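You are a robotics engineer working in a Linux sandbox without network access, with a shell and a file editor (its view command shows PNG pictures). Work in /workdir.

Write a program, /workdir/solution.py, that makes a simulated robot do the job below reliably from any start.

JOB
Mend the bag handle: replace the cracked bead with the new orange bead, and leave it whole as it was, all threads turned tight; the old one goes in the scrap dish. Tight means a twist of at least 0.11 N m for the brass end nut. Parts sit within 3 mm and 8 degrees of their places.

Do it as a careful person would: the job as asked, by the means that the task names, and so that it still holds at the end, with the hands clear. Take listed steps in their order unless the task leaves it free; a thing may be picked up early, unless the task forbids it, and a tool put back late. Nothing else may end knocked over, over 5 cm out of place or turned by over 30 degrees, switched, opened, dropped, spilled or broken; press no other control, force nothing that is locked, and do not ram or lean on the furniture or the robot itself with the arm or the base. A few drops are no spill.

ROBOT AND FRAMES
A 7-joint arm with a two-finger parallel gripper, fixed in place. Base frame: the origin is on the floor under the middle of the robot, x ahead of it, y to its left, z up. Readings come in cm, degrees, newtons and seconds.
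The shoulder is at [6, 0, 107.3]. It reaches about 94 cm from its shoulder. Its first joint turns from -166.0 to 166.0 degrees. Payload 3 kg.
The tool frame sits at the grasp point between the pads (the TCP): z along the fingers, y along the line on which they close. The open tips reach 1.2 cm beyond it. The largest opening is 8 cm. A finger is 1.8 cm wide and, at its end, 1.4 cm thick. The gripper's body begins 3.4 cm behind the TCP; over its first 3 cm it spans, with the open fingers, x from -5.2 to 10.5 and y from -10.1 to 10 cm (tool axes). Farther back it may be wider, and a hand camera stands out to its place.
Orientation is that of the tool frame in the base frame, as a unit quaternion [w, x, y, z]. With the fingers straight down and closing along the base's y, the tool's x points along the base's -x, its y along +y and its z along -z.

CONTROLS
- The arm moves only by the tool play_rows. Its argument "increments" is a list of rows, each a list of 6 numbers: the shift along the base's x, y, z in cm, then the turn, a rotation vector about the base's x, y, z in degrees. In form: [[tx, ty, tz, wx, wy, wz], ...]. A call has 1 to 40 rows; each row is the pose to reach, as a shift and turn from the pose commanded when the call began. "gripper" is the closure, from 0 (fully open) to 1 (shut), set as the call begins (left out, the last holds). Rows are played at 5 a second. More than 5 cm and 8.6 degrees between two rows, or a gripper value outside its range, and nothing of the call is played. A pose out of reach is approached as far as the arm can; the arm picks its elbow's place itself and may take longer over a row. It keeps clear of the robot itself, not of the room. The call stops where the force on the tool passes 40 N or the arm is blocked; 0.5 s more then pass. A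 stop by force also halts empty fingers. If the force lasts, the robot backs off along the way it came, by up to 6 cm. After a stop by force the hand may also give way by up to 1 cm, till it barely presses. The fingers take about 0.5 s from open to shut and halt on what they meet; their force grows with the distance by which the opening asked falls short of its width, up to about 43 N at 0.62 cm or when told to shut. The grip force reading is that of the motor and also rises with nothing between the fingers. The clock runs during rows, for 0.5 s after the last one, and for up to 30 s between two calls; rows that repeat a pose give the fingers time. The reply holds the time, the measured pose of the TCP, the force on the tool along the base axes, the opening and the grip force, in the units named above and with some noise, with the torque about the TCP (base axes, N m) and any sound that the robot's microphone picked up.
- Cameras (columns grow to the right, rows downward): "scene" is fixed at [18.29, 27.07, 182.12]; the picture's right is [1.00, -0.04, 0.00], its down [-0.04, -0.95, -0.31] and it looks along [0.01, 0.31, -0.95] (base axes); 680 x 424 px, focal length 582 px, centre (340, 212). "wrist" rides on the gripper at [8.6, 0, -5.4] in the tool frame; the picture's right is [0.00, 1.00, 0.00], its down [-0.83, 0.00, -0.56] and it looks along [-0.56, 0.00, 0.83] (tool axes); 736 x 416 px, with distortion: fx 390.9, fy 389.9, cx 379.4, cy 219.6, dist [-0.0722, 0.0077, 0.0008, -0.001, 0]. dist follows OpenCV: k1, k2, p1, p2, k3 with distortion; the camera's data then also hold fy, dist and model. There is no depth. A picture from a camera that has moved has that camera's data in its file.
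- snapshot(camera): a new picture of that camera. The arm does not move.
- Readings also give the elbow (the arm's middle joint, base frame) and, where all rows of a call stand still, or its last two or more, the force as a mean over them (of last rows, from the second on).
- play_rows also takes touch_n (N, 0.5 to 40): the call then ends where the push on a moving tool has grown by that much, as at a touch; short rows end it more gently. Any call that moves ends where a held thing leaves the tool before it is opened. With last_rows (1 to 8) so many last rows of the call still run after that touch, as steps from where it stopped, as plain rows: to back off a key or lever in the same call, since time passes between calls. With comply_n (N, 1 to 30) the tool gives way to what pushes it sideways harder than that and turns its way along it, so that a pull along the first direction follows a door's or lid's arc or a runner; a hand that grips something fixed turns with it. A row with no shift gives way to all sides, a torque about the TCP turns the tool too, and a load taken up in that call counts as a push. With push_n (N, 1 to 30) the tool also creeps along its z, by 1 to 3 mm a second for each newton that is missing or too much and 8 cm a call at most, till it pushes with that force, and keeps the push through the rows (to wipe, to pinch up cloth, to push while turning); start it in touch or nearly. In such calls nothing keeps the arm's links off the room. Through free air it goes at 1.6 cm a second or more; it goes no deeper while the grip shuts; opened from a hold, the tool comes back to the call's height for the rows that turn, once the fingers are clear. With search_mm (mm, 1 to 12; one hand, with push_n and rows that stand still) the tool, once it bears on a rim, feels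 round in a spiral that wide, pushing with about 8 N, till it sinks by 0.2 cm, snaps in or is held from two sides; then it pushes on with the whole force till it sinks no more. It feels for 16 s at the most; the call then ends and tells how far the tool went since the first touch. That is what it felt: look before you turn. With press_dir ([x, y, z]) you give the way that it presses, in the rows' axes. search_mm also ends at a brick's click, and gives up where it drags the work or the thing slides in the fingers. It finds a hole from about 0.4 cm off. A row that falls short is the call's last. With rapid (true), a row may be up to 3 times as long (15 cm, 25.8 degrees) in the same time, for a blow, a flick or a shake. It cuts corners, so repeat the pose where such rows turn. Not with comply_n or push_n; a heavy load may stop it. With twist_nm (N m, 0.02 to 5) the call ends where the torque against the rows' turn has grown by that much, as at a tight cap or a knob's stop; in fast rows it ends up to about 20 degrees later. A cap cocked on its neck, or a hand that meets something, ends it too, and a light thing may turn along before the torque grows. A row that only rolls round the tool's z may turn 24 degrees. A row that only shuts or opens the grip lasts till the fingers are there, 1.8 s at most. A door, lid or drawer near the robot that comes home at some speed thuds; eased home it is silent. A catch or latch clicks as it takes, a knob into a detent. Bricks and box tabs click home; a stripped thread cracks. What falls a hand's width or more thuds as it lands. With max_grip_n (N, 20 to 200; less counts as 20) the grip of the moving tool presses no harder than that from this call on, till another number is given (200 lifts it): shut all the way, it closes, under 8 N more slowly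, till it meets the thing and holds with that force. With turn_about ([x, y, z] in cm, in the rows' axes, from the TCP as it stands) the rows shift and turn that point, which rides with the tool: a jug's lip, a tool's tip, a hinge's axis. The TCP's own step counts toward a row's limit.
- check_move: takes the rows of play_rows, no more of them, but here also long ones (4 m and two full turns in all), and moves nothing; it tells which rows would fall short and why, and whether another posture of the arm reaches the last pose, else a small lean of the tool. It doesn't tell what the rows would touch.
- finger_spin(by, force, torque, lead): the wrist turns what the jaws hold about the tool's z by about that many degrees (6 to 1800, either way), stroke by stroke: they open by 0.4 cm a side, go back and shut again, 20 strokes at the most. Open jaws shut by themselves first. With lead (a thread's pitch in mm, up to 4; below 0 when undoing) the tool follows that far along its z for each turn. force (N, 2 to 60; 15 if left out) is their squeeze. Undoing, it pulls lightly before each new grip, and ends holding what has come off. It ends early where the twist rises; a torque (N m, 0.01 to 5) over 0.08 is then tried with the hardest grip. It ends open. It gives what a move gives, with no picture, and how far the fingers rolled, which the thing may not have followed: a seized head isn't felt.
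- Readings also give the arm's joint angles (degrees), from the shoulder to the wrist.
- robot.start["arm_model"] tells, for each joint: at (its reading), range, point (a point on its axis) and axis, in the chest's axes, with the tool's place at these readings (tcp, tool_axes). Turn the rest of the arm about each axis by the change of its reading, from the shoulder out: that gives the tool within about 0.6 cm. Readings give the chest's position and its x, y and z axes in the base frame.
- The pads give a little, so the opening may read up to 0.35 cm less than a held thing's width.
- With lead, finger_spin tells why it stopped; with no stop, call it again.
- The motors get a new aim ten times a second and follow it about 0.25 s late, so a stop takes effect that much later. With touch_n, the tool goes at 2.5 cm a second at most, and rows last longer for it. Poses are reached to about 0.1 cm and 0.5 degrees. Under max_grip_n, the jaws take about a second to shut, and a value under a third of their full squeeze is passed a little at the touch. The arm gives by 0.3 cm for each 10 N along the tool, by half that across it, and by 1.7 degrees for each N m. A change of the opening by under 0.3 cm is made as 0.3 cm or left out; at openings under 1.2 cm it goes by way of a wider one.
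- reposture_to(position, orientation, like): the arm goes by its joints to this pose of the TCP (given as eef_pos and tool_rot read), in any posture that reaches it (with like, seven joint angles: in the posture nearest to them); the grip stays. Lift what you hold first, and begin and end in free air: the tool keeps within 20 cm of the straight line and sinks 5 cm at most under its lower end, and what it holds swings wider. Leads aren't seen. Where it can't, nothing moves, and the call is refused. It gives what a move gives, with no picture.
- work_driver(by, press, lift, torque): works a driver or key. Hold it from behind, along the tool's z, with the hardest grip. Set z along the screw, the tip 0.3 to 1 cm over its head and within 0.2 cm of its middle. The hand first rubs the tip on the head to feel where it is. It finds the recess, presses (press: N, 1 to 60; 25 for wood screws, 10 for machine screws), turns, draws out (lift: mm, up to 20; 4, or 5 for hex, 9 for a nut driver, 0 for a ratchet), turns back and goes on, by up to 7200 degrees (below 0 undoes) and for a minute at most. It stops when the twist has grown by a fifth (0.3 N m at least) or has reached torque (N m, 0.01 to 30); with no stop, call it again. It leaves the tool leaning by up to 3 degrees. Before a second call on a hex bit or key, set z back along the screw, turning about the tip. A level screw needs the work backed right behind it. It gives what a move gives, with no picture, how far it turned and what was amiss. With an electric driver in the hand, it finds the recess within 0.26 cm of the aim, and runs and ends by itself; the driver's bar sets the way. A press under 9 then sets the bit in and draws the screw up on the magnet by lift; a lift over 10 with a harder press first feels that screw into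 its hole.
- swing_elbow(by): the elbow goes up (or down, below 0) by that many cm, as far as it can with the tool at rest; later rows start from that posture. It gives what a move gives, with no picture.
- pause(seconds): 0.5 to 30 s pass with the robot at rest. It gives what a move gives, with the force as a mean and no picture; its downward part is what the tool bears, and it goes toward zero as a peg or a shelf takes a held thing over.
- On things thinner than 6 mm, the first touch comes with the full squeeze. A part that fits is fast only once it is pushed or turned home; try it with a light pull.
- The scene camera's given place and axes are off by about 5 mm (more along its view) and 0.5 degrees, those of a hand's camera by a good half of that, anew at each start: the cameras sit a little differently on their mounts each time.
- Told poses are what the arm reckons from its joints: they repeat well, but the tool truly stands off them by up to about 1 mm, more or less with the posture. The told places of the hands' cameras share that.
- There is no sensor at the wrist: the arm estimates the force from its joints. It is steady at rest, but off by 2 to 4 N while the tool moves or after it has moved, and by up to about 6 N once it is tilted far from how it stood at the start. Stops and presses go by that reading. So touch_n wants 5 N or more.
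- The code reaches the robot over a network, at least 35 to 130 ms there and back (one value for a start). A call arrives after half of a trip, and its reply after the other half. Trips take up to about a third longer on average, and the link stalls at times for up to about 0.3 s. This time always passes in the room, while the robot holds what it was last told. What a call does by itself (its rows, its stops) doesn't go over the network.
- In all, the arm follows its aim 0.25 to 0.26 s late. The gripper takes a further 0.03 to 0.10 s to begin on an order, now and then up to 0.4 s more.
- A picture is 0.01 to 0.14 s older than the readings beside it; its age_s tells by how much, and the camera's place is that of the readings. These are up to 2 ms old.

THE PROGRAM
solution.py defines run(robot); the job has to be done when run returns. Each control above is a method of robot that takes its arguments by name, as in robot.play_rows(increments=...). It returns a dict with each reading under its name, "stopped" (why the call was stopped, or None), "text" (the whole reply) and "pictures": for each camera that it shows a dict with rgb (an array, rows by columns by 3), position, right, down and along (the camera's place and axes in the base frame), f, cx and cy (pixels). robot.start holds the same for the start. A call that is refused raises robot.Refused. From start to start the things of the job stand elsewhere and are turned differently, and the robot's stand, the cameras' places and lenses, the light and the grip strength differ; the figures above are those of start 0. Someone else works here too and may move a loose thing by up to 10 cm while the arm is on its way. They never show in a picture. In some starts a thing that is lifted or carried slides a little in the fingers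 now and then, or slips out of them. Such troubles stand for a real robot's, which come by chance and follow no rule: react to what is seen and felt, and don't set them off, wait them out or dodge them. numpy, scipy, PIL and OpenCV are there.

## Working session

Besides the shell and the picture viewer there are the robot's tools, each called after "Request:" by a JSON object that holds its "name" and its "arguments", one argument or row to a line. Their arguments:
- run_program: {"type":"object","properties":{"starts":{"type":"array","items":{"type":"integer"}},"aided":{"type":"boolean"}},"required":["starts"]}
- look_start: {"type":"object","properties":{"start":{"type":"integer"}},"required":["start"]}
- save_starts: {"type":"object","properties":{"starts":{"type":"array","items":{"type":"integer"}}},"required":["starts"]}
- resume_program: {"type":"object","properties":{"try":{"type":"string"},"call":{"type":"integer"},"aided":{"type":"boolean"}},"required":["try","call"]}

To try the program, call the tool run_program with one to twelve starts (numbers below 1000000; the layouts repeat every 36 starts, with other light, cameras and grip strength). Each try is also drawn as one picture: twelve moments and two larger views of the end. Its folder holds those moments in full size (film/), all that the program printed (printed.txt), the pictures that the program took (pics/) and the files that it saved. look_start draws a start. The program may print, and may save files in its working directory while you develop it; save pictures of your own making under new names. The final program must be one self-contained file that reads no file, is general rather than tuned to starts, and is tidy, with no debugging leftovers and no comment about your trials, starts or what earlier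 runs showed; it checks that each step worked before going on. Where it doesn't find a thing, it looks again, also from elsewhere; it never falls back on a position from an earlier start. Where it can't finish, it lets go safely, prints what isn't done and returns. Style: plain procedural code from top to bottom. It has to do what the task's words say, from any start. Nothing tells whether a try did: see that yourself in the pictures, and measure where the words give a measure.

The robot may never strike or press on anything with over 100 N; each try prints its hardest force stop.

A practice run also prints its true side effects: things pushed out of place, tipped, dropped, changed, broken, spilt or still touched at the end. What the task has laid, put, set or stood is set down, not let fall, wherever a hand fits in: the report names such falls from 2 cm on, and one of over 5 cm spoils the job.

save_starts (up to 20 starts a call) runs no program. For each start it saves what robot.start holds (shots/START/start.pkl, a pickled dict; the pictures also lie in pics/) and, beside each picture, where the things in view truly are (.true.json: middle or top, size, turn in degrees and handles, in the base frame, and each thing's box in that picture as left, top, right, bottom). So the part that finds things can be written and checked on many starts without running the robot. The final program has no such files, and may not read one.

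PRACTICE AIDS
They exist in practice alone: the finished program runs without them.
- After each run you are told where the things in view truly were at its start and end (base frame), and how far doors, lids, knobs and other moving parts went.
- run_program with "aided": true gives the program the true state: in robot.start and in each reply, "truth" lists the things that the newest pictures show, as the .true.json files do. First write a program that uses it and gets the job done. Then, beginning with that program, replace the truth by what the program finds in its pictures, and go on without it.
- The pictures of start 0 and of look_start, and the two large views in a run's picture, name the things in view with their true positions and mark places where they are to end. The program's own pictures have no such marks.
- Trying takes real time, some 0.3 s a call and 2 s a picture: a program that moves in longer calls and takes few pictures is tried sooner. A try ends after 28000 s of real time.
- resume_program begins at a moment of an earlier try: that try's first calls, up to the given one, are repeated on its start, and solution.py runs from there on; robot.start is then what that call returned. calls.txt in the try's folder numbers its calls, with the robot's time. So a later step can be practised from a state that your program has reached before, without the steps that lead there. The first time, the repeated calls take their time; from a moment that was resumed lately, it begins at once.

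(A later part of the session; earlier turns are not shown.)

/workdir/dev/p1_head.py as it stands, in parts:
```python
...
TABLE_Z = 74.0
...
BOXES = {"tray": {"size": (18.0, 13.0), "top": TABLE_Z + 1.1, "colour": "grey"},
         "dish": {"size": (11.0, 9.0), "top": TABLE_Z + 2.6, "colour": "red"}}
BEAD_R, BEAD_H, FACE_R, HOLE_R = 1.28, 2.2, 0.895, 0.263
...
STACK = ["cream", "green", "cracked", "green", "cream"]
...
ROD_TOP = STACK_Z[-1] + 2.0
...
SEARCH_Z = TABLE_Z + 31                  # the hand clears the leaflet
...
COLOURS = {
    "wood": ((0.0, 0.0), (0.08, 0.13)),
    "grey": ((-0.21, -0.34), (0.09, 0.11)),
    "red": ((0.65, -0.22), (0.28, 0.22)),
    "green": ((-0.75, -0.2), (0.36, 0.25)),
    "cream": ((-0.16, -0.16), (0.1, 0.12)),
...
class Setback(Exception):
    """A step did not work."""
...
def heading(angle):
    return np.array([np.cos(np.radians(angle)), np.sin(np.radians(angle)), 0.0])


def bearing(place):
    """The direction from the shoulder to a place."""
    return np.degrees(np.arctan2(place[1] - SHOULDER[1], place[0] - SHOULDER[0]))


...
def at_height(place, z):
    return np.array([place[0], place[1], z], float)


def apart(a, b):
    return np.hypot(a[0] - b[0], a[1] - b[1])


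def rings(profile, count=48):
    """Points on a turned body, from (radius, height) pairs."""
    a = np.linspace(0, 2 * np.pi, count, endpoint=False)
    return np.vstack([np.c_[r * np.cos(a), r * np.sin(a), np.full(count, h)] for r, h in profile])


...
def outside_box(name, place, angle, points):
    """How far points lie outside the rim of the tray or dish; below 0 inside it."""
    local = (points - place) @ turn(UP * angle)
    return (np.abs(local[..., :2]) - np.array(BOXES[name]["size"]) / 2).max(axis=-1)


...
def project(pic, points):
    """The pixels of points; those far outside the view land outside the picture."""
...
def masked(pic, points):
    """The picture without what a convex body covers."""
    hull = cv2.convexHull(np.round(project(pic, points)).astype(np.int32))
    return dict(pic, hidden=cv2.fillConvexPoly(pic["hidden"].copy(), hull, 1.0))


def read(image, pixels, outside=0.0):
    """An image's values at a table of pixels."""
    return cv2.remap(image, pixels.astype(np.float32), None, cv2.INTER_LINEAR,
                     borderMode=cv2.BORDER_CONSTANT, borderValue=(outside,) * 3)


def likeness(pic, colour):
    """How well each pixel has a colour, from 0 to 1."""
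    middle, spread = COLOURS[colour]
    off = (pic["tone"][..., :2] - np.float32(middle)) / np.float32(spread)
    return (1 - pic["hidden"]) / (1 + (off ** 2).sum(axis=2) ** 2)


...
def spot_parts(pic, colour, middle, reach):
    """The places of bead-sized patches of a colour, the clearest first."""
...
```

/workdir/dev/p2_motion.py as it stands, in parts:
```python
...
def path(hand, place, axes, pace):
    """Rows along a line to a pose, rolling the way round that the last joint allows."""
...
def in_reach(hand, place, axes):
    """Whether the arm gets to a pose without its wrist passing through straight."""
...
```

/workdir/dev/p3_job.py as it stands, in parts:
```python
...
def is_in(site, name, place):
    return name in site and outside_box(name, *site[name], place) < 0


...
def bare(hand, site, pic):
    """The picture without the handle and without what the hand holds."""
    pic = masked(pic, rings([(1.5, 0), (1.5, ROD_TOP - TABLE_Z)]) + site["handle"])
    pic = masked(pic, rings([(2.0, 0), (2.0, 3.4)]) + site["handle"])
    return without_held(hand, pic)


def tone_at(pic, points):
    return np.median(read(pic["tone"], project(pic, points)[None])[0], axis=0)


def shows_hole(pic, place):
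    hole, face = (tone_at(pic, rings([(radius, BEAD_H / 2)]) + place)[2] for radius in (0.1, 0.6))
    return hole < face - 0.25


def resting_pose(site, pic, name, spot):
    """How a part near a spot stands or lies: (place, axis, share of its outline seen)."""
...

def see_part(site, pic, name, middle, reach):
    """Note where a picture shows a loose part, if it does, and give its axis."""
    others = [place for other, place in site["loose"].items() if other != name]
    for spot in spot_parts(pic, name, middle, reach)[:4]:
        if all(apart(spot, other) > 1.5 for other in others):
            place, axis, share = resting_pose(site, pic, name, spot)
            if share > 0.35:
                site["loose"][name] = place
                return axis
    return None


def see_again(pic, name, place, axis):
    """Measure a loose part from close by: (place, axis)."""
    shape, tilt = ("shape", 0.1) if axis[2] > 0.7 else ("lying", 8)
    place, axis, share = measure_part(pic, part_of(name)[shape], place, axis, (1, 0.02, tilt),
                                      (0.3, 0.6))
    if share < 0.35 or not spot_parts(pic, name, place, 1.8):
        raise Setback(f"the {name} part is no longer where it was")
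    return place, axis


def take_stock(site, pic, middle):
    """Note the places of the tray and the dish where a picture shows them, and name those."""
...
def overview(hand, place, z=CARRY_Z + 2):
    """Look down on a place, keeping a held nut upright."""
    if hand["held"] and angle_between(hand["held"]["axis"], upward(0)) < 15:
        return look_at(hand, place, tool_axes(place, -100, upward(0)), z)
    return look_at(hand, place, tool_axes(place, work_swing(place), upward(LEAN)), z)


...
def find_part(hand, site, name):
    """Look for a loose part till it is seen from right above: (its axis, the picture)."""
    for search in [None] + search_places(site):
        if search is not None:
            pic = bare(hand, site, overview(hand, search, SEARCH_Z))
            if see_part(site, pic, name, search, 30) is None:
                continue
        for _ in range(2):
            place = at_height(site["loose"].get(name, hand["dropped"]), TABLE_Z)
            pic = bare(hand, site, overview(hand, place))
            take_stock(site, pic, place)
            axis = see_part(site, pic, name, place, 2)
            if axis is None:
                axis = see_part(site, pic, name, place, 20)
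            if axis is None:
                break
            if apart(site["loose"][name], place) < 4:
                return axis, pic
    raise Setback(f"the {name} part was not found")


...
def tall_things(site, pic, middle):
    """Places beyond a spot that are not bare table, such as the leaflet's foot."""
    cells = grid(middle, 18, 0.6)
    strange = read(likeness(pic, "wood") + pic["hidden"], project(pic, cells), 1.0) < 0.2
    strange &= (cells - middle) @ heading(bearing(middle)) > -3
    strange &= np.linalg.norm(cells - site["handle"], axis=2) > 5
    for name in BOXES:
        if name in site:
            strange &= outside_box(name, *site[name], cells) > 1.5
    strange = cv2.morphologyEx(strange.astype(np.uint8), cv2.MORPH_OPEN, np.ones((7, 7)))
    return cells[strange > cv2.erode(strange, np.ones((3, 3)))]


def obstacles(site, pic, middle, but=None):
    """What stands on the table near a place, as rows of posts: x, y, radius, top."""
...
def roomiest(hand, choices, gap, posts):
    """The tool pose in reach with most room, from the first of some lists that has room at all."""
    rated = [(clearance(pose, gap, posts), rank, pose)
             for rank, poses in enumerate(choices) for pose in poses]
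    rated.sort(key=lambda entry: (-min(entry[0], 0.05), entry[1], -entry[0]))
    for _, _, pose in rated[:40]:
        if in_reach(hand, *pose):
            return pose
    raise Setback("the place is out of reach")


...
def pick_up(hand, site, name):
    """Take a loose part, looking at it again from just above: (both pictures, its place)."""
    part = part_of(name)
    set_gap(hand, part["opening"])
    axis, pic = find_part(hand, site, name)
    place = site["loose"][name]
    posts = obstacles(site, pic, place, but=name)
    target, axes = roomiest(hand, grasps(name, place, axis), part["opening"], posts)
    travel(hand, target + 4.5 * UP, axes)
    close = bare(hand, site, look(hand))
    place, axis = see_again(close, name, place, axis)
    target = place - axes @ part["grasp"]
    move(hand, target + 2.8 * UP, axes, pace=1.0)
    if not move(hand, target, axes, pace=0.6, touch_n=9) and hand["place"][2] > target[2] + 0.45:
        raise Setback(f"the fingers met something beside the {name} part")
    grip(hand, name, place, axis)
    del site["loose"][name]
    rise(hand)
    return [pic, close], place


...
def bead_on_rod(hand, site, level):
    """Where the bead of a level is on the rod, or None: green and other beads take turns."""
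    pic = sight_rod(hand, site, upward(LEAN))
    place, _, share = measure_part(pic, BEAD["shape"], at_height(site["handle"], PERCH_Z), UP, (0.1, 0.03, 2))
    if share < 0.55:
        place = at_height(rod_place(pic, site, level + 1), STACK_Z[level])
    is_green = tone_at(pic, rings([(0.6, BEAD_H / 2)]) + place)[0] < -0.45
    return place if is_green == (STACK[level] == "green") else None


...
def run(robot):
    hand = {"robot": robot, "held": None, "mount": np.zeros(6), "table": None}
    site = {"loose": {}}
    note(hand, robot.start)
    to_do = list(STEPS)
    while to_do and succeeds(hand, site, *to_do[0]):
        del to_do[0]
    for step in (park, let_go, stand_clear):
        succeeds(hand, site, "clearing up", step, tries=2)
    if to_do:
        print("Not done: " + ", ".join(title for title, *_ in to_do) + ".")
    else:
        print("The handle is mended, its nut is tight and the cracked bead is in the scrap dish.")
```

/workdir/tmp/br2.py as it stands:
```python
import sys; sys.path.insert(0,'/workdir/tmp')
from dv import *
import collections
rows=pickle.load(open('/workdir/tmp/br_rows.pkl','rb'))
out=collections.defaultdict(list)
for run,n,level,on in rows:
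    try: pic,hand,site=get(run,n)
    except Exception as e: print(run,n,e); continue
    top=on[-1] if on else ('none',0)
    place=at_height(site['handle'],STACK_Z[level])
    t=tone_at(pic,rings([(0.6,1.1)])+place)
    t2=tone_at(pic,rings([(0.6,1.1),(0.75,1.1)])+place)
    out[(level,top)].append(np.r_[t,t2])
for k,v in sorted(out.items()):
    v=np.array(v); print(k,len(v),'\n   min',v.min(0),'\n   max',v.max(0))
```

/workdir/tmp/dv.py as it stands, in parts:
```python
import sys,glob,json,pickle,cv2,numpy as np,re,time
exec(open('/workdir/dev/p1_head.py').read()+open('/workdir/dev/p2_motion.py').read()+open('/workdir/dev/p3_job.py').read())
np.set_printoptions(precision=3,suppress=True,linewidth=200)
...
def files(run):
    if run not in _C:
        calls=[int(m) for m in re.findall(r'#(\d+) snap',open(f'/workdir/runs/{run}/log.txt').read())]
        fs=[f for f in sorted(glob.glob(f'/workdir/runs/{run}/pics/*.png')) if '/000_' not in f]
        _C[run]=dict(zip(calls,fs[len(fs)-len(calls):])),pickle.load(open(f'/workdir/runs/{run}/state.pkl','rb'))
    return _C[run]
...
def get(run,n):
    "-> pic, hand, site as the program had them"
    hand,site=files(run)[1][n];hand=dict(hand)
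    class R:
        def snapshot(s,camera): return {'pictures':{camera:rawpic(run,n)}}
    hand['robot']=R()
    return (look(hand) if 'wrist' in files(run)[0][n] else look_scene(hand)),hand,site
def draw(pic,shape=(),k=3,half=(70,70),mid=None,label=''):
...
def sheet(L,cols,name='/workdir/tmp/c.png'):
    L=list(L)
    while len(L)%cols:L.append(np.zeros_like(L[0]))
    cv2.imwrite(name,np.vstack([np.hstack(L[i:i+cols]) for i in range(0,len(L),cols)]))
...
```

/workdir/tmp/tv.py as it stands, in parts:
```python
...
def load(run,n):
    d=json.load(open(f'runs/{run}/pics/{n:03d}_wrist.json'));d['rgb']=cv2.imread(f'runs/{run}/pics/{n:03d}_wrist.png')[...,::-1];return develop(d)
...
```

View /workdir/tmp/c.png

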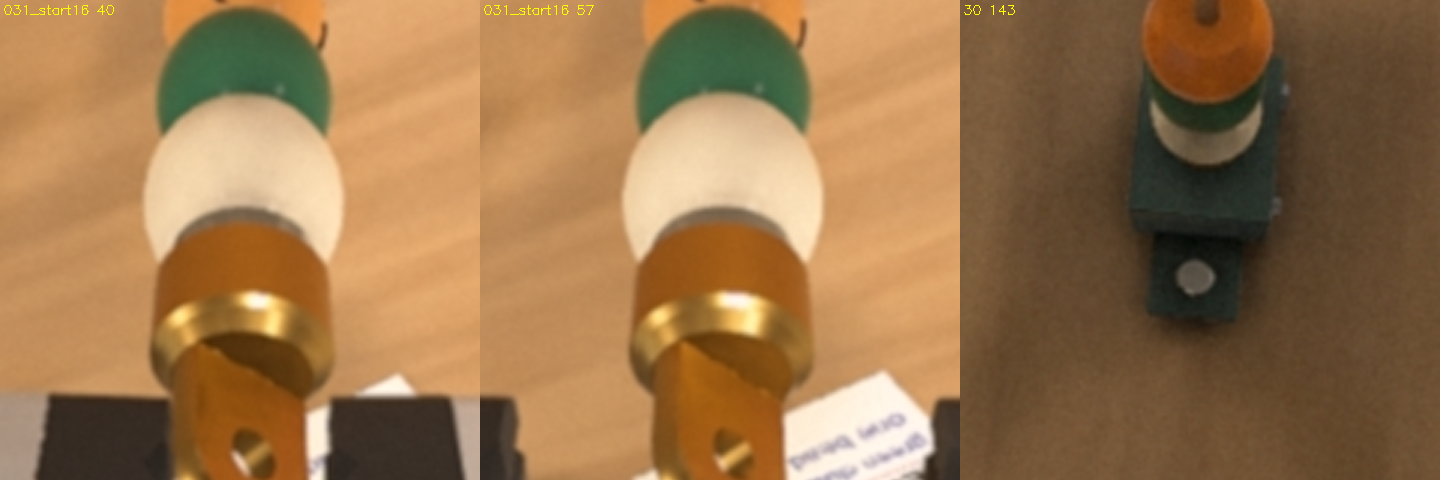

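```bash
cd /workdir; nproc; cat > tmp/fp.py <<'E'
import sys; sys.path.insert(0,'/workdir/tmp')
from dv import *
import os, multiprocessing as mp
cv2.setNumThreads(1)
KEY={'orange':'orang','green':'green','cream':'cream','cracked':'crack','nut':'brass'}
def work(run):
    L=open(f'/workdir/runs/{run}/log.txt').read().split('\n'); out=[]
    st=files(run)[1]
    last=None
    for i,l in enumerate(L):
        s=re.search(r'#(\d+) snap wrist',l)
        if not s: continue
        n=int(s.group(1))
        if not st.get(-n) or n not in st or 'handle' not in st[n][1]: continue
        if 'spot_box' not in L[i+1] and 'spot_parts' not in L[i+1]: continue
        pic,hand,site=get(run,n)
        pic=bare(hand,site,pic)
        ray=pic['axes'][2]; mid=pic['place']+ray*(TABLE_Z-pic['place'][2])/ray[2]
        for name in KEY:
            true=[t['centre'] for t in st[-n] if 'centre' in t and t['name'].startswith(KEY[name]) and t['centre'][2]<77.5]
            others=[(t['name'][:5],t['centre']) for t in st[-n] if 'centre' in t and ('bead' in t['name'] or 'nut' in t['name']) and 'tray' not in t['name'] and t['centre'][2]<77.5]
            spots=spot_parts(pic,name,mid,30)[:4]
            for k,spot in enumerate(spots):
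                ok=any(apart(spot,c)<1.6 for c in true)
                near=[o for o,c in others if apart(spot,c)<1.5]
                if near and not ok: kind='other '+near[0]
                else: kind='true' if ok else 'false'
                if kind.startswith('other') : out.append((run,n,name,kind,spot,0,None,apart(spot,site['handle']),pic['place'][2]));continue
                if ok and (n%3): out.append((run,n,name,kind,spot,-1,None,0,pic['place'][2]));continue
                place,axis,share=resting_pose(site,pic,name,spot)
                t=tone_at(pic,rings([(0.6,0.3)])+place)
                out.append((run,n,name,kind,spot,share,t,apart(spot,site['handle']),pic['place'][2]))
            for c in true:
                u=project(pic,np.array(c,float))
                if 30<u[0]<700 and 30<u[1]<300 and not any(apart(s,c)<1.6 for s in spots) and pic['hidden'][int(u[1]),int(u[0])]<.5 and apart(c,mid)<29: out.append((run,n,name,'missed',np.array(c),0,None,apart(c,site['handle']),pic['place'][2]))
    return out
if __name__=='__main__':
    runs=[os.path.basename(d) for p in sys.argv[1:] for d in sorted(glob.glob(f'/workdir/runs/{p}*'))]
    with mp.Pool(os.cpu_count()) as P: R=sum(P.map(work,runs,1),[])
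    pickle.dump(R,open('/workdir/tmp/fp.pkl','wb'))
    import collections
    print(sorted(collections.Counter((r[2],r[3],'pass' if r[5]>.35 or r[5]<0 else 'low') for r in R).items()))
E
time OMP_NUM_THREADS=1 OPENBLAS_NUM_THREADS=1 python3 tmp/fp.py 027 028 030 031
```

```text
2
Still running in the background as job /tmp/bash_jobs.1000/6db3ee848378 (pid 6366).
```

```bash
cd /workdir; J=/tmp/bash_jobs.1000/6db3ee848378; ls $J; cat $J/stdout $J/stderr; cat $J/rc 2>/dev/null; ps aux | grep fp.py | head; ls -la tmp/fp.pkl
```

```text
pid
rc
stderr
stdout
waiter
2
[(('cracked', 'false', 'low'), 149), (('cracked', 'false', 'pass'), 203), (('cracked', 'other brass', 'low'), 234), (('cracked', 'other orang', 'low'), 94), (('cracked', 'true', 'pass'), 178), (('cream', 'false', 'low'), 1176), (('cream', 'false', 'pass'), 398), (('cream', 'missed', 'low'), 7), (('cream', 'true', 'pass'), 158), (('green', 'false', 'low'), 15), (('green', 'false', 'pass'), 369), (('green', 'true', 'pass'), 113), (('nut', 'false', 'low'), 4), (('nut', 'false', 'pass'), 107), (('nut', 'other crack', 'low'), 171), (('nut', 'other orang', 'low'), 44), (('nut', 'true', 'pass'), 241), (('orange', 'false', 'pass'), 1), (('orange', 'missed', 'low'), 9), (('orange', 'other brass', 'low'), 45), (('orange', 'other crack', 'low'), 98), (('orange', 'true', 'pass'), 248)]

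real	13m8.851s
user	25m18.515s
sys	0m0.693s
0
agent     6503  0.0  0.0   4320  2600 ?        S    08:30   0:00 grep fp.py
-rw-r--r-- 1 agent agent 640135 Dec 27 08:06 tmp/fp.pkl
```

```bash
cd /workdir; cat > tmp/fp2.py <<'E'
import sys; sys.path.insert(0,'/workdir/tmp')
from dv import *
import random
R=pickle.load(open('/workdir/tmp/fp.pkl','rb'))
random.seed(1)
L=[]
for name in ('cracked','cream','green','nut'):
    T=[r for r in R if r[2]==name and r[3]=='true' and r[5]>=0]; F=[r for r in R if r[2]==name and r[3]=='false' and r[5]>.35]
    q=lambda v:np.percentile(v,[0,5,25,50,75,95,100]).round(2)
    print(name,'true share',q([r[5] for r in T]),'false',q([r[5] for r in F]),'dist',q([r[7] for r in F]))
    for k in range(3): print('   tone',k,q([r[6][k] for r in T]),q([r[6][k] for r in F]))
    for r in random.sample(F,12):
        pic,h,s=get(r[0],r[1]); L.append(draw(pic,(),k=1.5,half=(40,40),mid=project(pic,r[4]),label='%s %.2f'%(name[:3],r[5])))
sheet(L,12)
E
python3 tmp/fp2.py
```

```text
cracked true share [0.68 0.73 0.78 0.83 0.85 0.89 0.94] false [0.35 0.36 0.38 0.42 0.51 0.67 0.86] dist [ 5.46 23.63 33.16 36.27 44.18 57.09 59.75]
   tone 0 [0.03 0.08 0.13 0.15 0.17 0.2  0.2 ] [-0.17 -0.04  0.01  0.05  0.07  0.25  0.34]
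   tone 1 [-0.02  0.15  0.22  0.26  0.3   0.31  0.32] [-0.24 -0.03  0.02  0.04  0.14  0.22  0.56]
   tone 2 [-0.42 -0.32 -0.19 -0.09  0.01  0.13  0.23] [-1.42 -0.89 -0.64 -0.42 -0.18  0.06  0.26]
cream true share [0.77 0.79 0.81 0.83 0.87 0.91 0.93] false [0.35 0.36 0.39 0.43 0.53 0.63 0.76] dist [16.53 23.23 31.15 37.83 44.28 54.07 61.36]
   tone 0 [-0.26 -0.25 -0.19 -0.17 -0.16 -0.16 -0.15] [-0.27 -0.2  -0.17 -0.16 -0.13 -0.12  0.17]
   tone 1 [-0.27 -0.24 -0.21 -0.2  -0.19 -0.19 -0.18] [-0.31 -0.28 -0.25 -0.23 -0.16 -0.12  0.01]
   tone 2 [0.18 0.21 0.3  0.37 0.46 0.51 0.59] [-1.73 -0.5   0.    0.13  0.31  0.5   0.62]
green true share [0.44 0.53 0.64 0.7  0.78 0.87 0.89] false [0.36 0.39 0.44 0.52 0.61 0.71 0.8 ] dist [ 2.92  3.49  4.46 30.89 38.95 58.45 61.12]
   tone 0 [-0.82 -0.8  -0.78 -0.76 -0.74 -0.68 -0.66] [-0.55 -0.48 -0.41 -0.35 -0.32 -0.2   0.  ]
   tone 1 [-0.09 -0.08 -0.05 -0.04 -0.03 -0.01 -0.  ] [-0.29 -0.27 -0.25 -0.23 -0.14 -0.07  0.  ]
   tone 2 [-0.6  -0.49 -0.41 -0.32 -0.27 -0.19 -0.15] [-1.27 -0.99 -0.8  -0.63 -0.45  0.06  0.44]
nut true share [0.58 0.63 0.76 0.8  0.84 0.89 0.9 ] false [0.38 0.43 0.47 0.57 0.72 0.85 0.88] dist [14.32 26.16 34.49 39.4  44.09 51.22 56.34]
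   tone 0 [-0.02  0.03  0.06  0.08  0.1   0.14  0.15] [-0.33 -0.16 -0.07  0.    0.01  0.05  0.14]
   tone 1 [-0.03  0.31  0.35  0.38  0.44  0.55  0.58] [-0.31 -0.22 -0.1   0.09  0.19  0.24  0.5 ]
   tone 2 [-0.84 -0.81 -0.7  -0.61 -0.53 -0.37  0.02] [-0.72 -0.62 -0.33 -0.21 -0.07  0.14  0.36]
```

View /workdir/tmp/c.png

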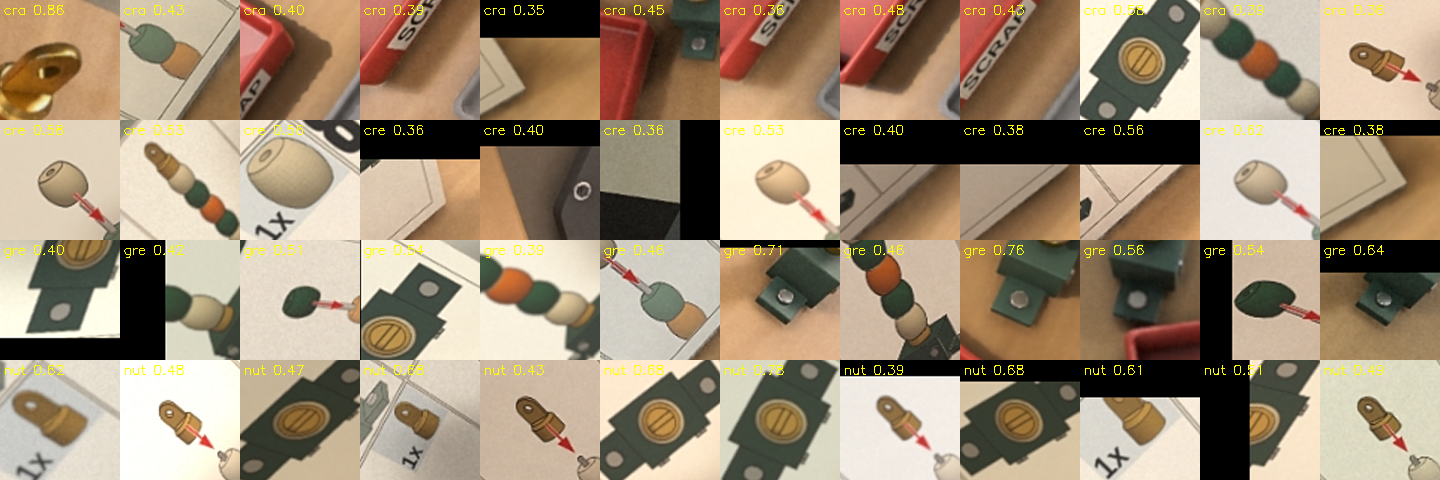

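```bash
cd /workdir; cat > tmp/fp3.py <<'E'
import sys; sys.path.insert(0,'/workdir/tmp')
from dv import *
import collections, multiprocessing as mp
cv2.setNumThreads(1)
R=pickle.load(open('/workdir/tmp/fp.pkl','rb'))
G=collections.defaultdict(list)
for r in R:
    if r[3]!='missed' and (r[3]!='false' or r[5]>.35): G[r[0],r[1]].append(r)
def work(key):
    pic,hand,site=get(*key); pic=bare(hand,site,pic); out=[]
    wood=likeness(pic,'wood')
    for r in G[key]:
        spot=r[4]
        ring=rings([(2.4,0),(3.2,0)])+at_height(spot,TABLE_Z)
        px=project(pic,ring)[None]
        hid=read(pic['hidden'],px,1.0)[0]>0.5
        w=read(wood,px)[0]>0.3
        box=np.zeros(len(ring),bool)
        for b in BOXES:
            if b in site: box|=outside_box(b,*site[b],ring)<0.5
        g=(w|box)[~hid].mean() if (~hid).any() else 0
        t=tone_at(pic,rings([(0.5,0),(0.8,0)])+spot)
        out.append(r+(g,t,any(is_in(site,b,spot) for b in BOXES)))
    return out
with mp.Pool(2) as P: S=sum(P.map(work,list(G),8),[])
pickle.dump(S,open('/workdir/tmp/fp3.pkl','wb'))
q=lambda v:np.percentile(v,[0,1,5,25,50,75,95,99,100]).round(2)
for name in ('orange','cracked','cream','green','nut'):
    T=[r for r in S if r[2]==name and r[3]=='true']; F=[r for r in S if r[2]==name and r[3]=='false']
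    print(name,len(T),len(F),'ground true',q([r[9] for r in T]),'\n      false',q([r[9] for r in F]), 'false with g>.6:',sum(r[9]>.6 for r in F))
    for k in range(3): print('   tone',k,q([r[10][k] for r in T]))
E
time OMP_NUM_THREADS=1 OPENBLAS_NUM_THREADS=1 python3 tmp/fp3.py
```

```text
orange 248 1 ground true [0. 1. 1. 1. 1. 1. 1. 1. 1.] 
      false [0.88 0.88 0.88 0.88 0.88 0.88 0.88 0.88 0.88] false with g>.6: 1
   tone 0 [0.12 0.16 0.22 0.3  0.34 0.35 0.36 0.36 0.37]
   tone 1 [0.34 0.43 0.58 0.74 0.93 0.98 1.09 1.13 1.14]
   tone 2 [-0.44 -0.4  -0.33 -0.21 -0.14 -0.07  0.05  0.16  0.2 ]
cracked 178 203 ground true [1. 1. 1. 1. 1. 1. 1. 1. 1.] 
      false [0.   0.   0.01 0.04 0.08 0.83 1.   1.   1.  ] false with g>.6: 73
   tone 0 [-0.04  0.02  0.08  0.13  0.15  0.16  0.18  0.21  0.25]
   tone 1 [-0.02  0.1   0.15  0.21  0.27  0.29  0.31  0.32  0.32]
   tone 2 [-0.75 -0.48 -0.33 -0.15 -0.05  0.02  0.17  0.23  0.25]
cream 158 398 ground true [0. 1. 1. 1. 1. 1. 1. 1. 1.] 
      false [0.   0.   0.   0.   0.1  0.59 0.72 1.   1.  ] false with g>.6: 90
   tone 0 [-0.25 -0.25 -0.22 -0.18 -0.16 -0.15 -0.15 -0.14 -0.14]
   tone 1 [-0.25 -0.25 -0.23 -0.2  -0.19 -0.19 -0.18 -0.17 -0.17]
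   tone 2 [-0.09  0.02  0.15  0.28  0.35  0.42  0.52  0.64  0.66]
green 113 369 ground true [0.   0.93 1.   1.   1.   1.   1.   1.   1.  ] 
      false [0.   0.   0.   0.02 0.21 0.88 0.96 1.   1.  ] false with g>.6: 141
   tone 0 [-0.82 -0.81 -0.81 -0.78 -0.77 -0.74 -0.68 -0.68 -0.67]
   tone 1 [-0.12 -0.12 -0.08 -0.06 -0.05 -0.04 -0.02 -0.01 -0.  ]
   tone 2 [-0.79 -0.75 -0.57 -0.44 -0.36 -0.27 -0.11 -0.05 -0.04]
nut 241 107 ground true [0.02 1.   1.   1.   1.   1.   1.   1.   1.  ] 
      false [0.   0.   0.   0.02 0.04 0.06 0.57 1.   1.  ] false with g>.6: 6
   tone 0 [-0.1  -0.09 -0.01  0.04  0.06  0.08  0.12  0.14  0.14]
   tone 1 [-0.01  0.    0.26  0.31  0.34  0.38  0.49  0.55  0.58]
   tone 2 [-0.94 -0.78 -0.74 -0.62 -0.55 -0.45 -0.12 -0.02  0.1 ]
real	0m8.287s
user	0m13.057s
sys	0m2.058s
```

```bash
cd /workdir; cat > tmp/fp4.py <<'E'
import sys; sys.path.insert(0,'/workdir/tmp')
from dv import *
import collections
S=pickle.load(open('/workdir/tmp/fp3.pkl','rb'))
C=dict(COLOURS); C['green']=((-0.76,-0.05),(0.15,0.12)); C['jig']=((-0.42,-0.23),(0.15,0.12))
def cls(t,C=C): return min(C,key=lambda c:(((t[:2]-C[c][0])/C[c][1])**2).sum()+2*np.log(np.prod(C[c][1])))
print(sorted(collections.Counter((r[2],cls(r[10])) for r in S if r[3]=='true').items()))
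print(sorted(collections.Counter((r[2],r[3],cls(r[10])) for r in S if r[3]!='true' and r[9]>.8 and (r[5]>.4 or r[3]!='false')).items()))
print([(r[0],r[1],r[2],round(r[9],2),r[11]) for r in S if r[3]=='true' and r[9]<.8])
L=[]
for r in [r for r in S if r[3]=='false' and r[9]>.8 and r[5]>.4 and r[2]!='green'][:48]:
    pic,h,s=get(r[0],r[1]); L.append(draw(pic,(),k=1.5,half=(40,40),mid=project(pic,r[4]),label='%s %.2f %s'%(r[2][:3],r[5],cls(r[10])[:3])))
for r in [r for r in S if r[3]=='true' and cls(r[10])!=r[2]][:24]:
    pic,h,s=get(r[0],r[1]); L.append(draw(pic,(),k=1.5,half=(40,40),mid=project(pic,r[4]),label='T %s %s'%(r[2][:3],cls(r[10])[:3])))
sheet(L,12)
E
python3 tmp/fp4.py
```

```text
[(('cracked', 'cracked'), 166), (('cracked', 'wood'), 12), (('cream', 'cream'), 148), (('cream', 'grey'), 10), (('green', 'green'), 113), (('nut', 'cracked'), 225), (('nut', 'wood'), 16), (('orange', 'cracked'), 32), (('orange', 'nut'), 1), (('orange', 'orange'), 215)]
[(('cracked', 'false', 'cracked'), 1), (('cracked', 'false', 'wood'), 24), (('cracked', 'other brass', 'cracked'), 226), (('cracked', 'other brass', 'wood'), 7), (('cracked', 'other orang', 'cracked'), 40), (('cracked', 'other orang', 'nut'), 1), (('cracked', 'other orang', 'orange'), 52), (('cream', 'false', 'cream'), 9), (('cream', 'false', 'grey'), 1), (('cream', 'false', 'wood'), 1), (('green', 'false', 'cream'), 1), (('green', 'false', 'grey'), 1), (('green', 'false', 'jig'), 127), (('nut', 'false', 'cracked'), 1), (('nut', 'false', 'wood'), 4), (('nut', 'other crack', 'cracked'), 143), (('nut', 'other crack', 'wood'), 28), (('nut', 'other orang', 'cracked'), 33), (('nut', 'other orang', 'nut'), 3), (('nut', 'other orang', 'orange'), 8), (('orange', 'false', 'cracked'), 1), (('orange', 'other brass', 'cracked'),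 45), (('orange', 'other crack', 'cracked'), 98)]
[('027_start19', 128, 'orange', np.float64(0.0), False), ('027_start19', 128, 'green', np.float64(0.0), False), ('027_start19', 128, 'cream', np.float64(0.0), False), ('027_start19', 128, 'nut', np.float64(0.02), False), ('027_start28', 18, 'orange', np.float64(0.0), False)]
```

View /workdir/tmp/c.png

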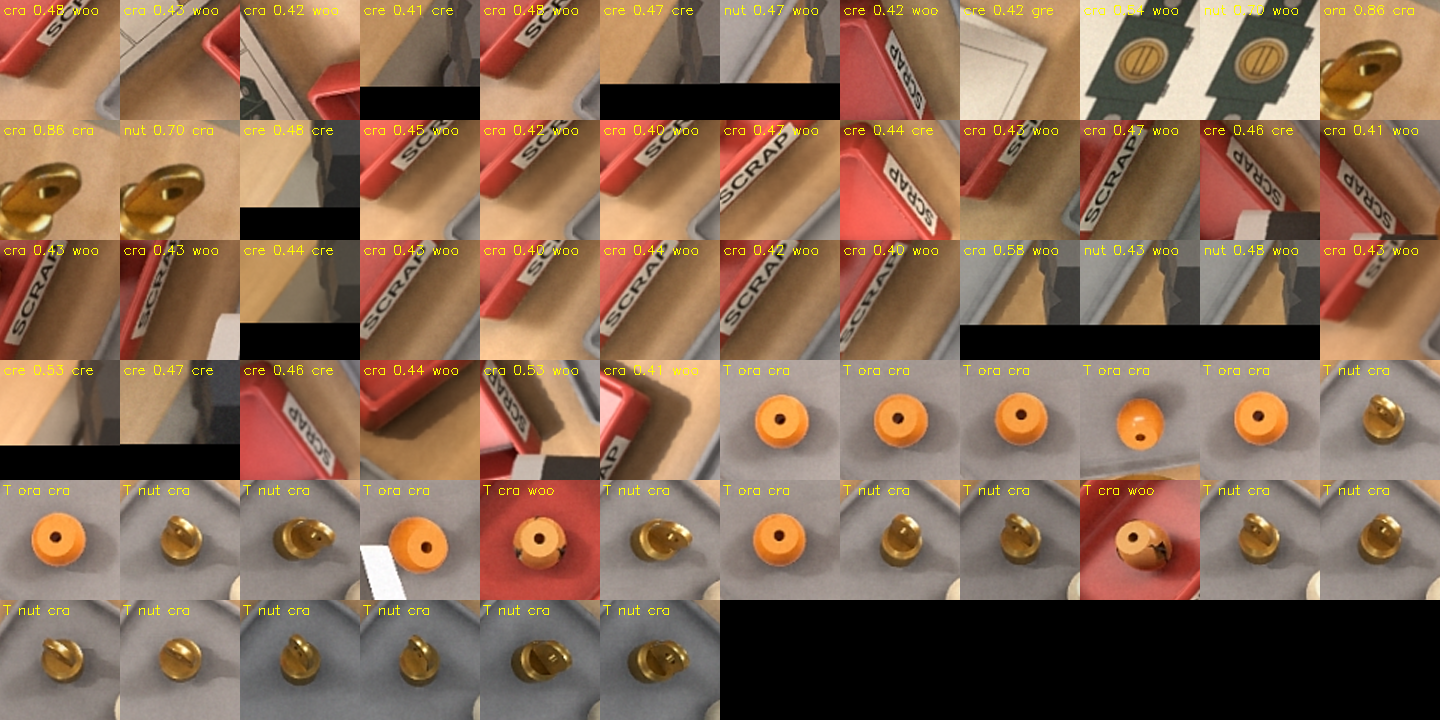

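```bash
cd /workdir; grep -h "= resting_pose" runs/0{27,28,29,30,31}*/log.txt | python3 -c "
import sys,re,collections,numpy as np
D=collections.defaultdict(list)
for l in sys.stdin:
    name=l.split()[2]; v=[float(x) for x in re.findall(r'-?\d+\.\d*',l.split('->')[1])]
    D[name,'up' if v[5]>.7 else 'lying','table' if v[2]<75.4 and not (name=='nut' and v[2]>75.15) else 'box'].append(v[6])
for k,v in sorted(D.items()): print(k,len(v),np.sort(v)[:14])
"; ls runs/026_start13; grep -c snap runs/026_start13/log.txt; ls tmp/*.py | tr '\n' ' '; cat tmp/tl.py | head -40
```

```text
('cracked', 'lying', 'box') 9 [0.63 0.67 0.67 0.69 0.69 0.71 0.71 0.72 0.72]
('cracked', 'up', 'table') 1 [0.76]
('cream', 'up', 'box') 62 [0.75 0.77 0.78 0.78 0.79 0.79 0.8  0.8  0.8  0.81 0.81 0.81 0.81 0.81]
('cream', 'up', 'table') 1 [0.81]
('green', 'lying', 'table') 14 [0.45 0.46 0.51 0.53 0.54 0.55 0.55 0.55 0.57 0.57 0.63 0.64 0.87 0.89]
('green', 'up', 'box') 35 [0.44 0.45 0.47 0.51 0.53 0.54 0.55 0.56 0.57 0.59 0.59 0.61 0.61 0.62]
('green', 'up', 'table') 4 [0.27 0.27 0.52 0.71]
('nut', 'lying', 'box') 1 [0.63]
('nut', 'lying', 'table') 2 [0.61 0.72]
('nut', 'up', 'box') 70 [0.62 0.65 0.67 0.68 0.69 0.69 0.7  0.71 0.71 0.71 0.73 0.73 0.74 0.74]
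('nut', 'up', 'table') 27 [0.6  0.71 0.71 0.76 0.76 0.78 0.78 0.78 0.79 0.81 0.82 0.82 0.82 0.84]
('orange', 'up', 'box') 187 [0.68 0.68 0.69 0.7  0.71 0.71 0.72 0.72 0.72 0.72 0.72 0.72 0.73 0.73]
cal.pkl
calls.txt
film
film.png
log.txt
pics
printed.txt
solution.py
state.pkl
24
tmp/a.py tmp/br2.py tmp/br_data.py tmp/col.py tmp/crops.py tmp/dbg.py tmp/dv.py tmp/eye0.py tmp/eye1.py tmp/eye2.py tmp/eye3.py tmp/eye4.py tmp/fp.py tmp/fp2.py tmp/fp3.py tmp/fp4.py tmp/kin.py tmp/mkf.py tmp/mont.py tmp/nut.py tmp/nut2.py tmp/reach.py tmp/tc.py tmp/tcal.py tmp/tl.py tmp/ts.py tmp/tv.py tmp/w.py import sys; sys.path.insert(0,'/workdir/tmp')
from dv import *
from multiprocessing import Pool
KEY={'brass':'nut','cream':'cream','green':'green','crack':'cracked','orang':'orange'}
def cases(run,maxn=99):
    log=open(f'/workdir/runs/{run}/log.txt').read(); out=[]
    for n in sorted(files(run)[0]):
        if 'wrist' not in files(run)[0][n] or n<15: continue
        hand,site=files(run)[1][n]
        if hand['place'][2]<94 or 'tray' not in site: continue
        line=re.search(r'#%d snap.*'%n,log).group(0)
        T=[(KEY[a],np.array(eval(b)),int(c)) for a,b,c in re.findall(r"(brass|cream|green|crack|orang)[^\[\]]{0,8}(\[[^\]]*\])[/, ]+(\d+)",line)]
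        T=[t for t in T if t[1][2]<77]
        if T: out.append((n,T))
    return out[-maxn:]
def job(a):
    cv2.setNumThreads(1)
    run,n,T=a; pic,hand,site=get(run,n); pic=bare(hand,site,pic); R=[]
    for name,c,tilt in T:
        px=project(pic,c)
        if not(40<px[0]<696 and 40<px[1]<376) or pic['hidden'][int(px[1])-25:int(px[1])+25,int(px[0])-25:int(px[0])+25].max()>0: continue
        sp=spot_parts(pic,name,at_height(c,TABLE_Z),2.5)
        if not sp: R.append((run,n,name,tilt,'nospot',0,draw(pic,(),2,(36,36),px,'nospot '+name),hand['place'][2]));continue
        t=time.process_time(); place,axis,share=resting_pose(site,pic,name,sp[0])
        ok=(axis[2]>.7)==(tilt<45)
        R.append((run,n,name,tilt,'ok' if ok else 'WRONG',share,draw(pic,posed(part_of(name)['shape' if axis[2]>.7 else 'lying'],place,axis),2,(36,36),px,'%s%s %.2f'%('' if ok else '!!','U' if axis[2]>.7 else 'L',share)),hand['place'][2]))
    return R
if __name__=='__main__':
    A=[]
    for r in sys.argv[2:]:
        cs=cases(r); cs=cs[-8:] if r[:3]=='026' else cs[::3]
        A+=[(r,n,T) for n,T in cs]
    with Pool(2) as P: R=sum(P.map(job,A),[])
    for name in KEY.values():
        for ly in (0,1):
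            S=[r for r in R if r[2]==name and (r[3]>45)==ly]
            if S: print(name,'lying' if ly else 'upright',len(S),'wrong',sum(r[4]=='WRONG' for r in S),'nospot',sum(r[4]=='nospot' for r in S),'shares',np.percentile([r[5] for r in S if r[4]=='ok'] or [0],[0,10,50,100]).round(2))
    sel=sys.argv[1]
    S=[r for r in R if (sel=='bad' and (r[4]!='ok' or r[5]<.45)) or (sel=='lying' and r[3]>45) or r[2]==sel or (r[4]!='ok')]
    S.sort(key=lambda r:r[2])
```

```bash
cd /workdir; grep -H "clearance -" runs/0{27,28,29,30,31}*/log.txt | awk '{print $1,$NF}' | sed 's/runs.//;s/.log.txt//' | tr '\n' ';'; echo; grep -h "clearance" runs/0{27,28,29,30,31}*/log.txt | awk '{print int($NF*10+100)/10-10}' | sort -n | uniq -c | tr '\n' ';'
```

```text
030_start37: -1.81;030_start37: -1.75;030_start37: -1.81;030_start37: -1.79;030_start37: -1.76;030_start37: -1.78;030_start37: -1.77;030_start37: -1.78;030_start59: -0.20;030_start59: -0.13;030_start59: -0.24;030_start59: -0.18;030_start59: -0.19;030_start59: -0.22;030_start59: -0.19;030_start59: -0.24;030_start59: -0.19;031_start30: -1.72;031_start30: -1.65;031_start30: -1.71;
      2 -1.9;      8 -1.8;      1 -1.7;      3 -0.3;      6 -0.2;      4 0;      2 0.1;      3 0.2;     13 0.3;     17 0.4;     83 0.5;
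```

```bash
cd /workdir; python3 - <<'E'
p='/workdir/dev/p3_job.py'; s=open(p).read()
def rep(a,b):
    global s
    assert s.count(a)==1,a
    s=s.replace(a,b)
rep('''def shows_hole(pic, place):''','''def is_plain(site, pic, places):
    """Whether a picture shows no more than the table, the tray or the dish at some places."""
    plain = read(likeness(pic, "wood") + pic["hidden"], project(pic, places), 1.0) > 0.2
    for name in BOXES:
        if name in site:
            plain |= outside_box(name, *site[name], places) < 1.5
    return plain


def is_green(pic, place):
    """Whether there is a green bead at a place; the jig's green is duller."""
    return tone_at(pic, rings([(0.6, BEAD_H / 2)]) + place)[0] < -0.55


def shows_hole(pic, place):''')
rep(s[s.index('def see_part('):s.index('def see_again(')],'''def see_part(site, pic, name, middle, reach):
    """Note where a picture shows a loose part, if it does, and give its axis.

    A part lies on plain ground, unlike its drawings in the leaflet.
    """
    taken = [place for other, place in site["loose"].items() if other != name] + site["tried"]
    around = rings([(2.4, 0), (3.2, 0)])[None]
    spots = [spot for spot in spot_parts(pic, name, middle, reach)
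             if all(apart(spot, place) > 1.5 for place in taken)
             and is_plain(site, pic, at_height(spot, TABLE_Z) + around).mean() > 0.7]
    for spot in spots[:4]:
        place, axis, share = resting_pose(site, pic, name, spot)
        if (share > 0.3 and is_green(pic, place)) if name == "green" else share > 0.5:
            site["loose"][name] = place
            return axis
    return None


''')
rep('''            pic = bare(hand, site, overview(hand, search, SEARCH_Z))
            if see_part(site, pic, name, search, 30) is None:''','''            pic = bare(hand, site, overview(hand, search, SEARCH_Z))
            take_stock(site, pic, search)
            if see_part(site, pic, name, search, 30) is None:''')
rep('''    raise Setback(f"the {name} part was not found")''','''    site["tried"].clear()
    raise Setback(f"the {name} part was not found")''')
rep(s[s.index('    strange = read(likeness(pic, "wood")'):s.index('    strange = cv2.morphologyEx')],'''    strange = ~is_plain(site, pic, cells) & ((cells - middle) @ heading(bearing(middle)) > -3)
    strange &= np.linalg.norm(cells - site["handle"], axis=2) > 5
''')
rep('''    for _, _, pose in rated[:40]:
        if in_reach(hand, *pose):
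            return pose
    raise Setback("the place is out of reach")''','''    for room, _, pose in rated[:40]:
        if room > -0.5 and in_reach(hand, *pose):
            return pose
    raise Setback("the hand cannot get to the place")''')
rep('''    place = site["loose"][name]
    posts = obstacles(site, pic, place, but=name)
''','''    place = site["loose"][name]
    site["tried"].append(place)          # if this fails, the next search looks elsewhere first
    posts = obstacles(site, pic, place, but=name)
''')
rep('''    del site["loose"][name]
''','''    del site["loose"][name]
    site["tried"].clear()
''')
rep('''    is_green = tone_at(pic, rings([(0.6, BEAD_H / 2)]) + place)[0] < -0.45
    return place if is_green == (STACK[level] == "green") else None''','''    return place if is_green(pic, place) == (STACK[level] == "green") else None''')
rep('site = {"loose": {}}','site = {"loose": {}, "tried": []}')
open(p,'w').write(s)
E
cat > tmp/fp5.py <<'E'
import sys; sys.path.insert(0,'/workdir/tmp')
from dv import *
import collections, multiprocessing as mp
cv2.setNumThreads(1)
S=pickle.load(open('/workdir/tmp/fp3.pkl','rb'))
G=collections.defaultdict(list)
for r in S:
    if r[3] in('false','true'): G[r[0],r[1]].append(r)
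def work(key):
    pic,hand,site=get(*key); pic=bare(hand,site,pic); out=[]
    for r in G[key]:
        g=is_plain(site,pic,at_height(r[4],TABLE_Z)+rings([(2.4, 0), (3.2, 0)])[None]).mean()
        ok=g>.7 and ((r[5]>.3 or r[5]<0) and is_green(pic,r[4]) if r[2]=='green' else (r[5]>.5 or r[5]<0))
        out.append((r,g,ok))
    return out
with mp.Pool(2) as P: Q=sum(P.map(work,list(G),8),[])
print(sorted(collections.Counter((r[2],r[3],bool(ok)) for r,g,ok in Q).items()))
L=[]
for r,g,ok in [x for x in Q if (x[0][3]=='true')!=x[2]][:48]:
    pic,h,s=get(r[0],r[1]); L.append(draw(pic,(),k=1.5,half=(40,40),mid=project(pic,r[4]),label='%s%s %.2f %.2f'%(r[3][0].upper(),r[2][:3],r[5],g)))
sheet(L,12)
E
OMP_NUM_THREADS=1 OPENBLAS_NUM_THREADS=1 python3 tmp/fp5.py
```

```text
[(('cracked', 'false', False), 199), (('cracked', 'false', True), 4), (('cracked', 'true', True), 178), (('cream', 'false', False), 390), (('cream', 'false', True), 8), (('cream', 'true', False), 1), (('cream', 'true', True), 157), (('green', 'false', False), 369), (('green', 'true', False), 2), (('green', 'true', True), 111), (('nut', 'false', False), 105), (('nut', 'false', True), 2), (('nut', 'true', False), 1), (('nut', 'true', True), 240), (('orange', 'false', True), 1), (('orange', 'true', False), 2), (('orange', 'true', True), 246)]
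```

View /workdir/tmp/c.png

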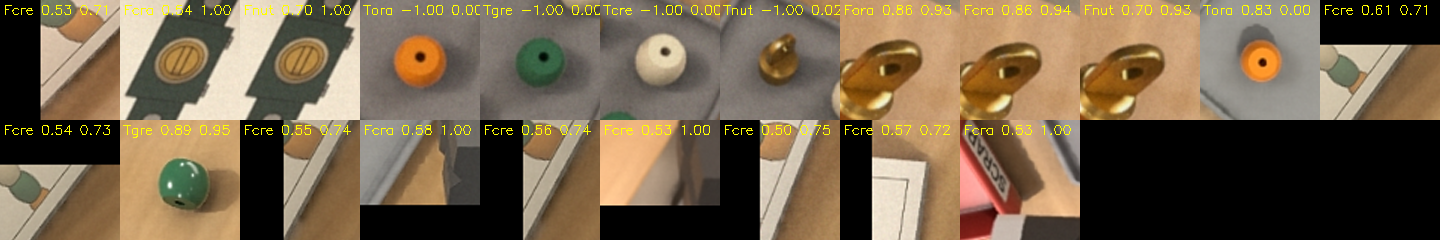

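```bash
cd /workdir; python3 - <<'E'
p='/workdir/dev/p3_job.py'; s=open(p).read()
def rep(a,b):
    global s
    assert s.count(a)==1,a
    s=s.replace(a,b)
rep('rings([(0.6, BEAD_H / 2)]) + place)[0] < -0.55','rings([(0.6, 0.5)]) + place)[0] < -0.55')
rep('.mean() > 0.7]','.mean() > 0.8]')
rep('''    pic = masked(pic, rings([(1.5, 0), (1.5, ROD_TOP - TABLE_Z)]) + site["handle"])
    pic = masked(pic, rings([(2.0, 0), (2.0, 3.4)]) + site["handle"])
''','''    tall = ROD_TOP - TABLE_Z
    pic = masked(pic, rings([(1.5, 0), (1.5, tall), (0.7, tall + 2.4)]) + site["handle"])
    pic = masked(pic, rings([(2.0, 0), (2.0, 3.4)]) + site["handle"])
''')
open(p,'w').write(s)
E
sed -i 's/ok=g>.7/ok=g>.8/' tmp/fp5.py; OMP_NUM_THREADS=1 OPENBLAS_NUM_THREADS=1 python3 tmp/fp5.py; sed -i 's/t2=tone_at.*/t2=tone_at(pic,rings([(0.6,0.5)])+place)/' tmp/br2.py; python3 tmp/br2.py | tr -d '\n' | sed 's/(\([234]\), (/\n(\1, (/g' | awk '{print}' | sed 's/  */ /g'; echo; grep -A3 "#128 snap\|#130 snap" runs/027_start19/log.txt | cut -c1-200; grep "spot_box tray" runs/027_start19/log.txt | cut -c1-150 | tail -8
```

```text
[(('cracked', 'false', False), 199), (('cracked', 'false', True), 4), (('cracked', 'true', True), 178), (('cream', 'false', False), 397), (('cream', 'false', True), 1), (('cream', 'true', False), 1), (('cream', 'true', True), 157), (('green', 'false', False), 369), (('green', 'true', False), 1), (('green', 'true', True), 112), (('nut', 'false', False), 105), (('nut', 'false', True), 2), (('nut', 'true', False), 1), (('nut', 'true', True), 240), (('orange', 'false', True), 1), (('orange', 'true', False), 2), (('orange', 'true', True), 246)]

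(2, ('cracke', 82.7)) 26 min [ 0.123 0.156 -0.304 0.123 0.158 -0.306] max [0.172 0.316 0.101 0.173 0.316 0.089]
(2, ('green ', 80.5)) 6 min [-0.791 -0.084 -0.504 -0.794 -0.083 -0.506] max [-0.734 -0.037 -0.206 -0.73 -0.04 -0.209]
(2, ('orange', 82.7)) 19 min [ 0.261 0.499 -0.43 0.259 0.5 -0.426] max [ 0.369 1.115 -0.01 0.37 1.103 -0.017]
(3, ('cracke', 82.7)) 1 min [0.139 0.28 0.149 0.139 0.282 0.147] max [0.139 0.28 0.149 0.139 0.282 0.147]
(3, ('green ', 82.7)) 2 min [-0.738 -0.052 -0.423 -0.74 -0.052 -0.417] max [-0.732 -0.051 -0.371 -0.735 -0.052 -0.367]
(3, ('green ', 84.9)) 47 min [-0.807 -0.129 -0.788 -0.806 -0.133 -0.802] max [-0.671 -0.013 -0.144 -0.67 -0.015 -0.144]
(3, ('none', 0)) 6 min [-0.439 -0.246 -0.406 -0.438 -0.247 -0.406] max [-0.437 -0.244 -0.263 -0.437 -0.243 -0.262]
(4, ('cream ', 87.1)) 48 min [-0.205 -0.213 0.069 -0.203 -0.213 0.045] max [-0.149 -0.179 0.561 -0.149 -0.175 0.549]
(4, ('green ', 84.9)) 9 min [-0.761 -0.058 -0.576 -0.769 -0.061 -0.579] max [-0.747 -0.05 -0.451 -0.752 -0.053 -0.459]

      #128 snap wrist orang[18.0,58.5,75.6]/0/0.0 green[22.5,55.3,75.6]/0/32.0 cream[27.4,55.2,75.6]/0/29.0 brass[27.4,59.8,76.1]/0/153.0 crack[43.9,73.1,75.7]/90/-97.0
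      = spot_box tray [18.02 58.45 74.  ] 30 -> [[22.62 57.45 74.  ], 0, 0.89]
      = spot_box dish [18.02 58.45 74.  ] 30 -> [[18.02 58.05 74.  ], 90, 0.26]
      = spot_parts orange [18.02 58.45 74.  ] 2 -> [[18.02 58.45 75.5 ]]
      = spot_box tray [44.46 56.08 74.  ] 30 -> [[43.46 69.68 74.  ], 84, 0.21]
      = spot_box tray [43.26 73.28 74.  ] 30 -> [[27.66 92.28 74.  ], 90, 0.48]
        = spot_box tray [43.06 73.28 74.  ] 30 -> [[27.66 92.28 74.  ], 90, 0.47]
      = spot_box tray [18.02 58.45 74.  ] 30 -> [[22.62 57.45 74.  ], 0, 0.89]
      = spot_box tray [22.45 55.16 74.  ] 30 -> [[22.45 57.36 74.  ], 0, 0.88]
      = spot_box tray [27.44 55.1  74.  ] 30 -> [[22.64 57.5  74.  ], 0, 0.78]
      = spot_box tray [27.44 59.77 74.  ] 30 -> [[22.64 57.37 74.  ], 0, 0.66]
      = spot_box tray [43.06 73.28 74.  ] 30 -> [[27.66 92.28 74.  ], 90, 0.47]
```

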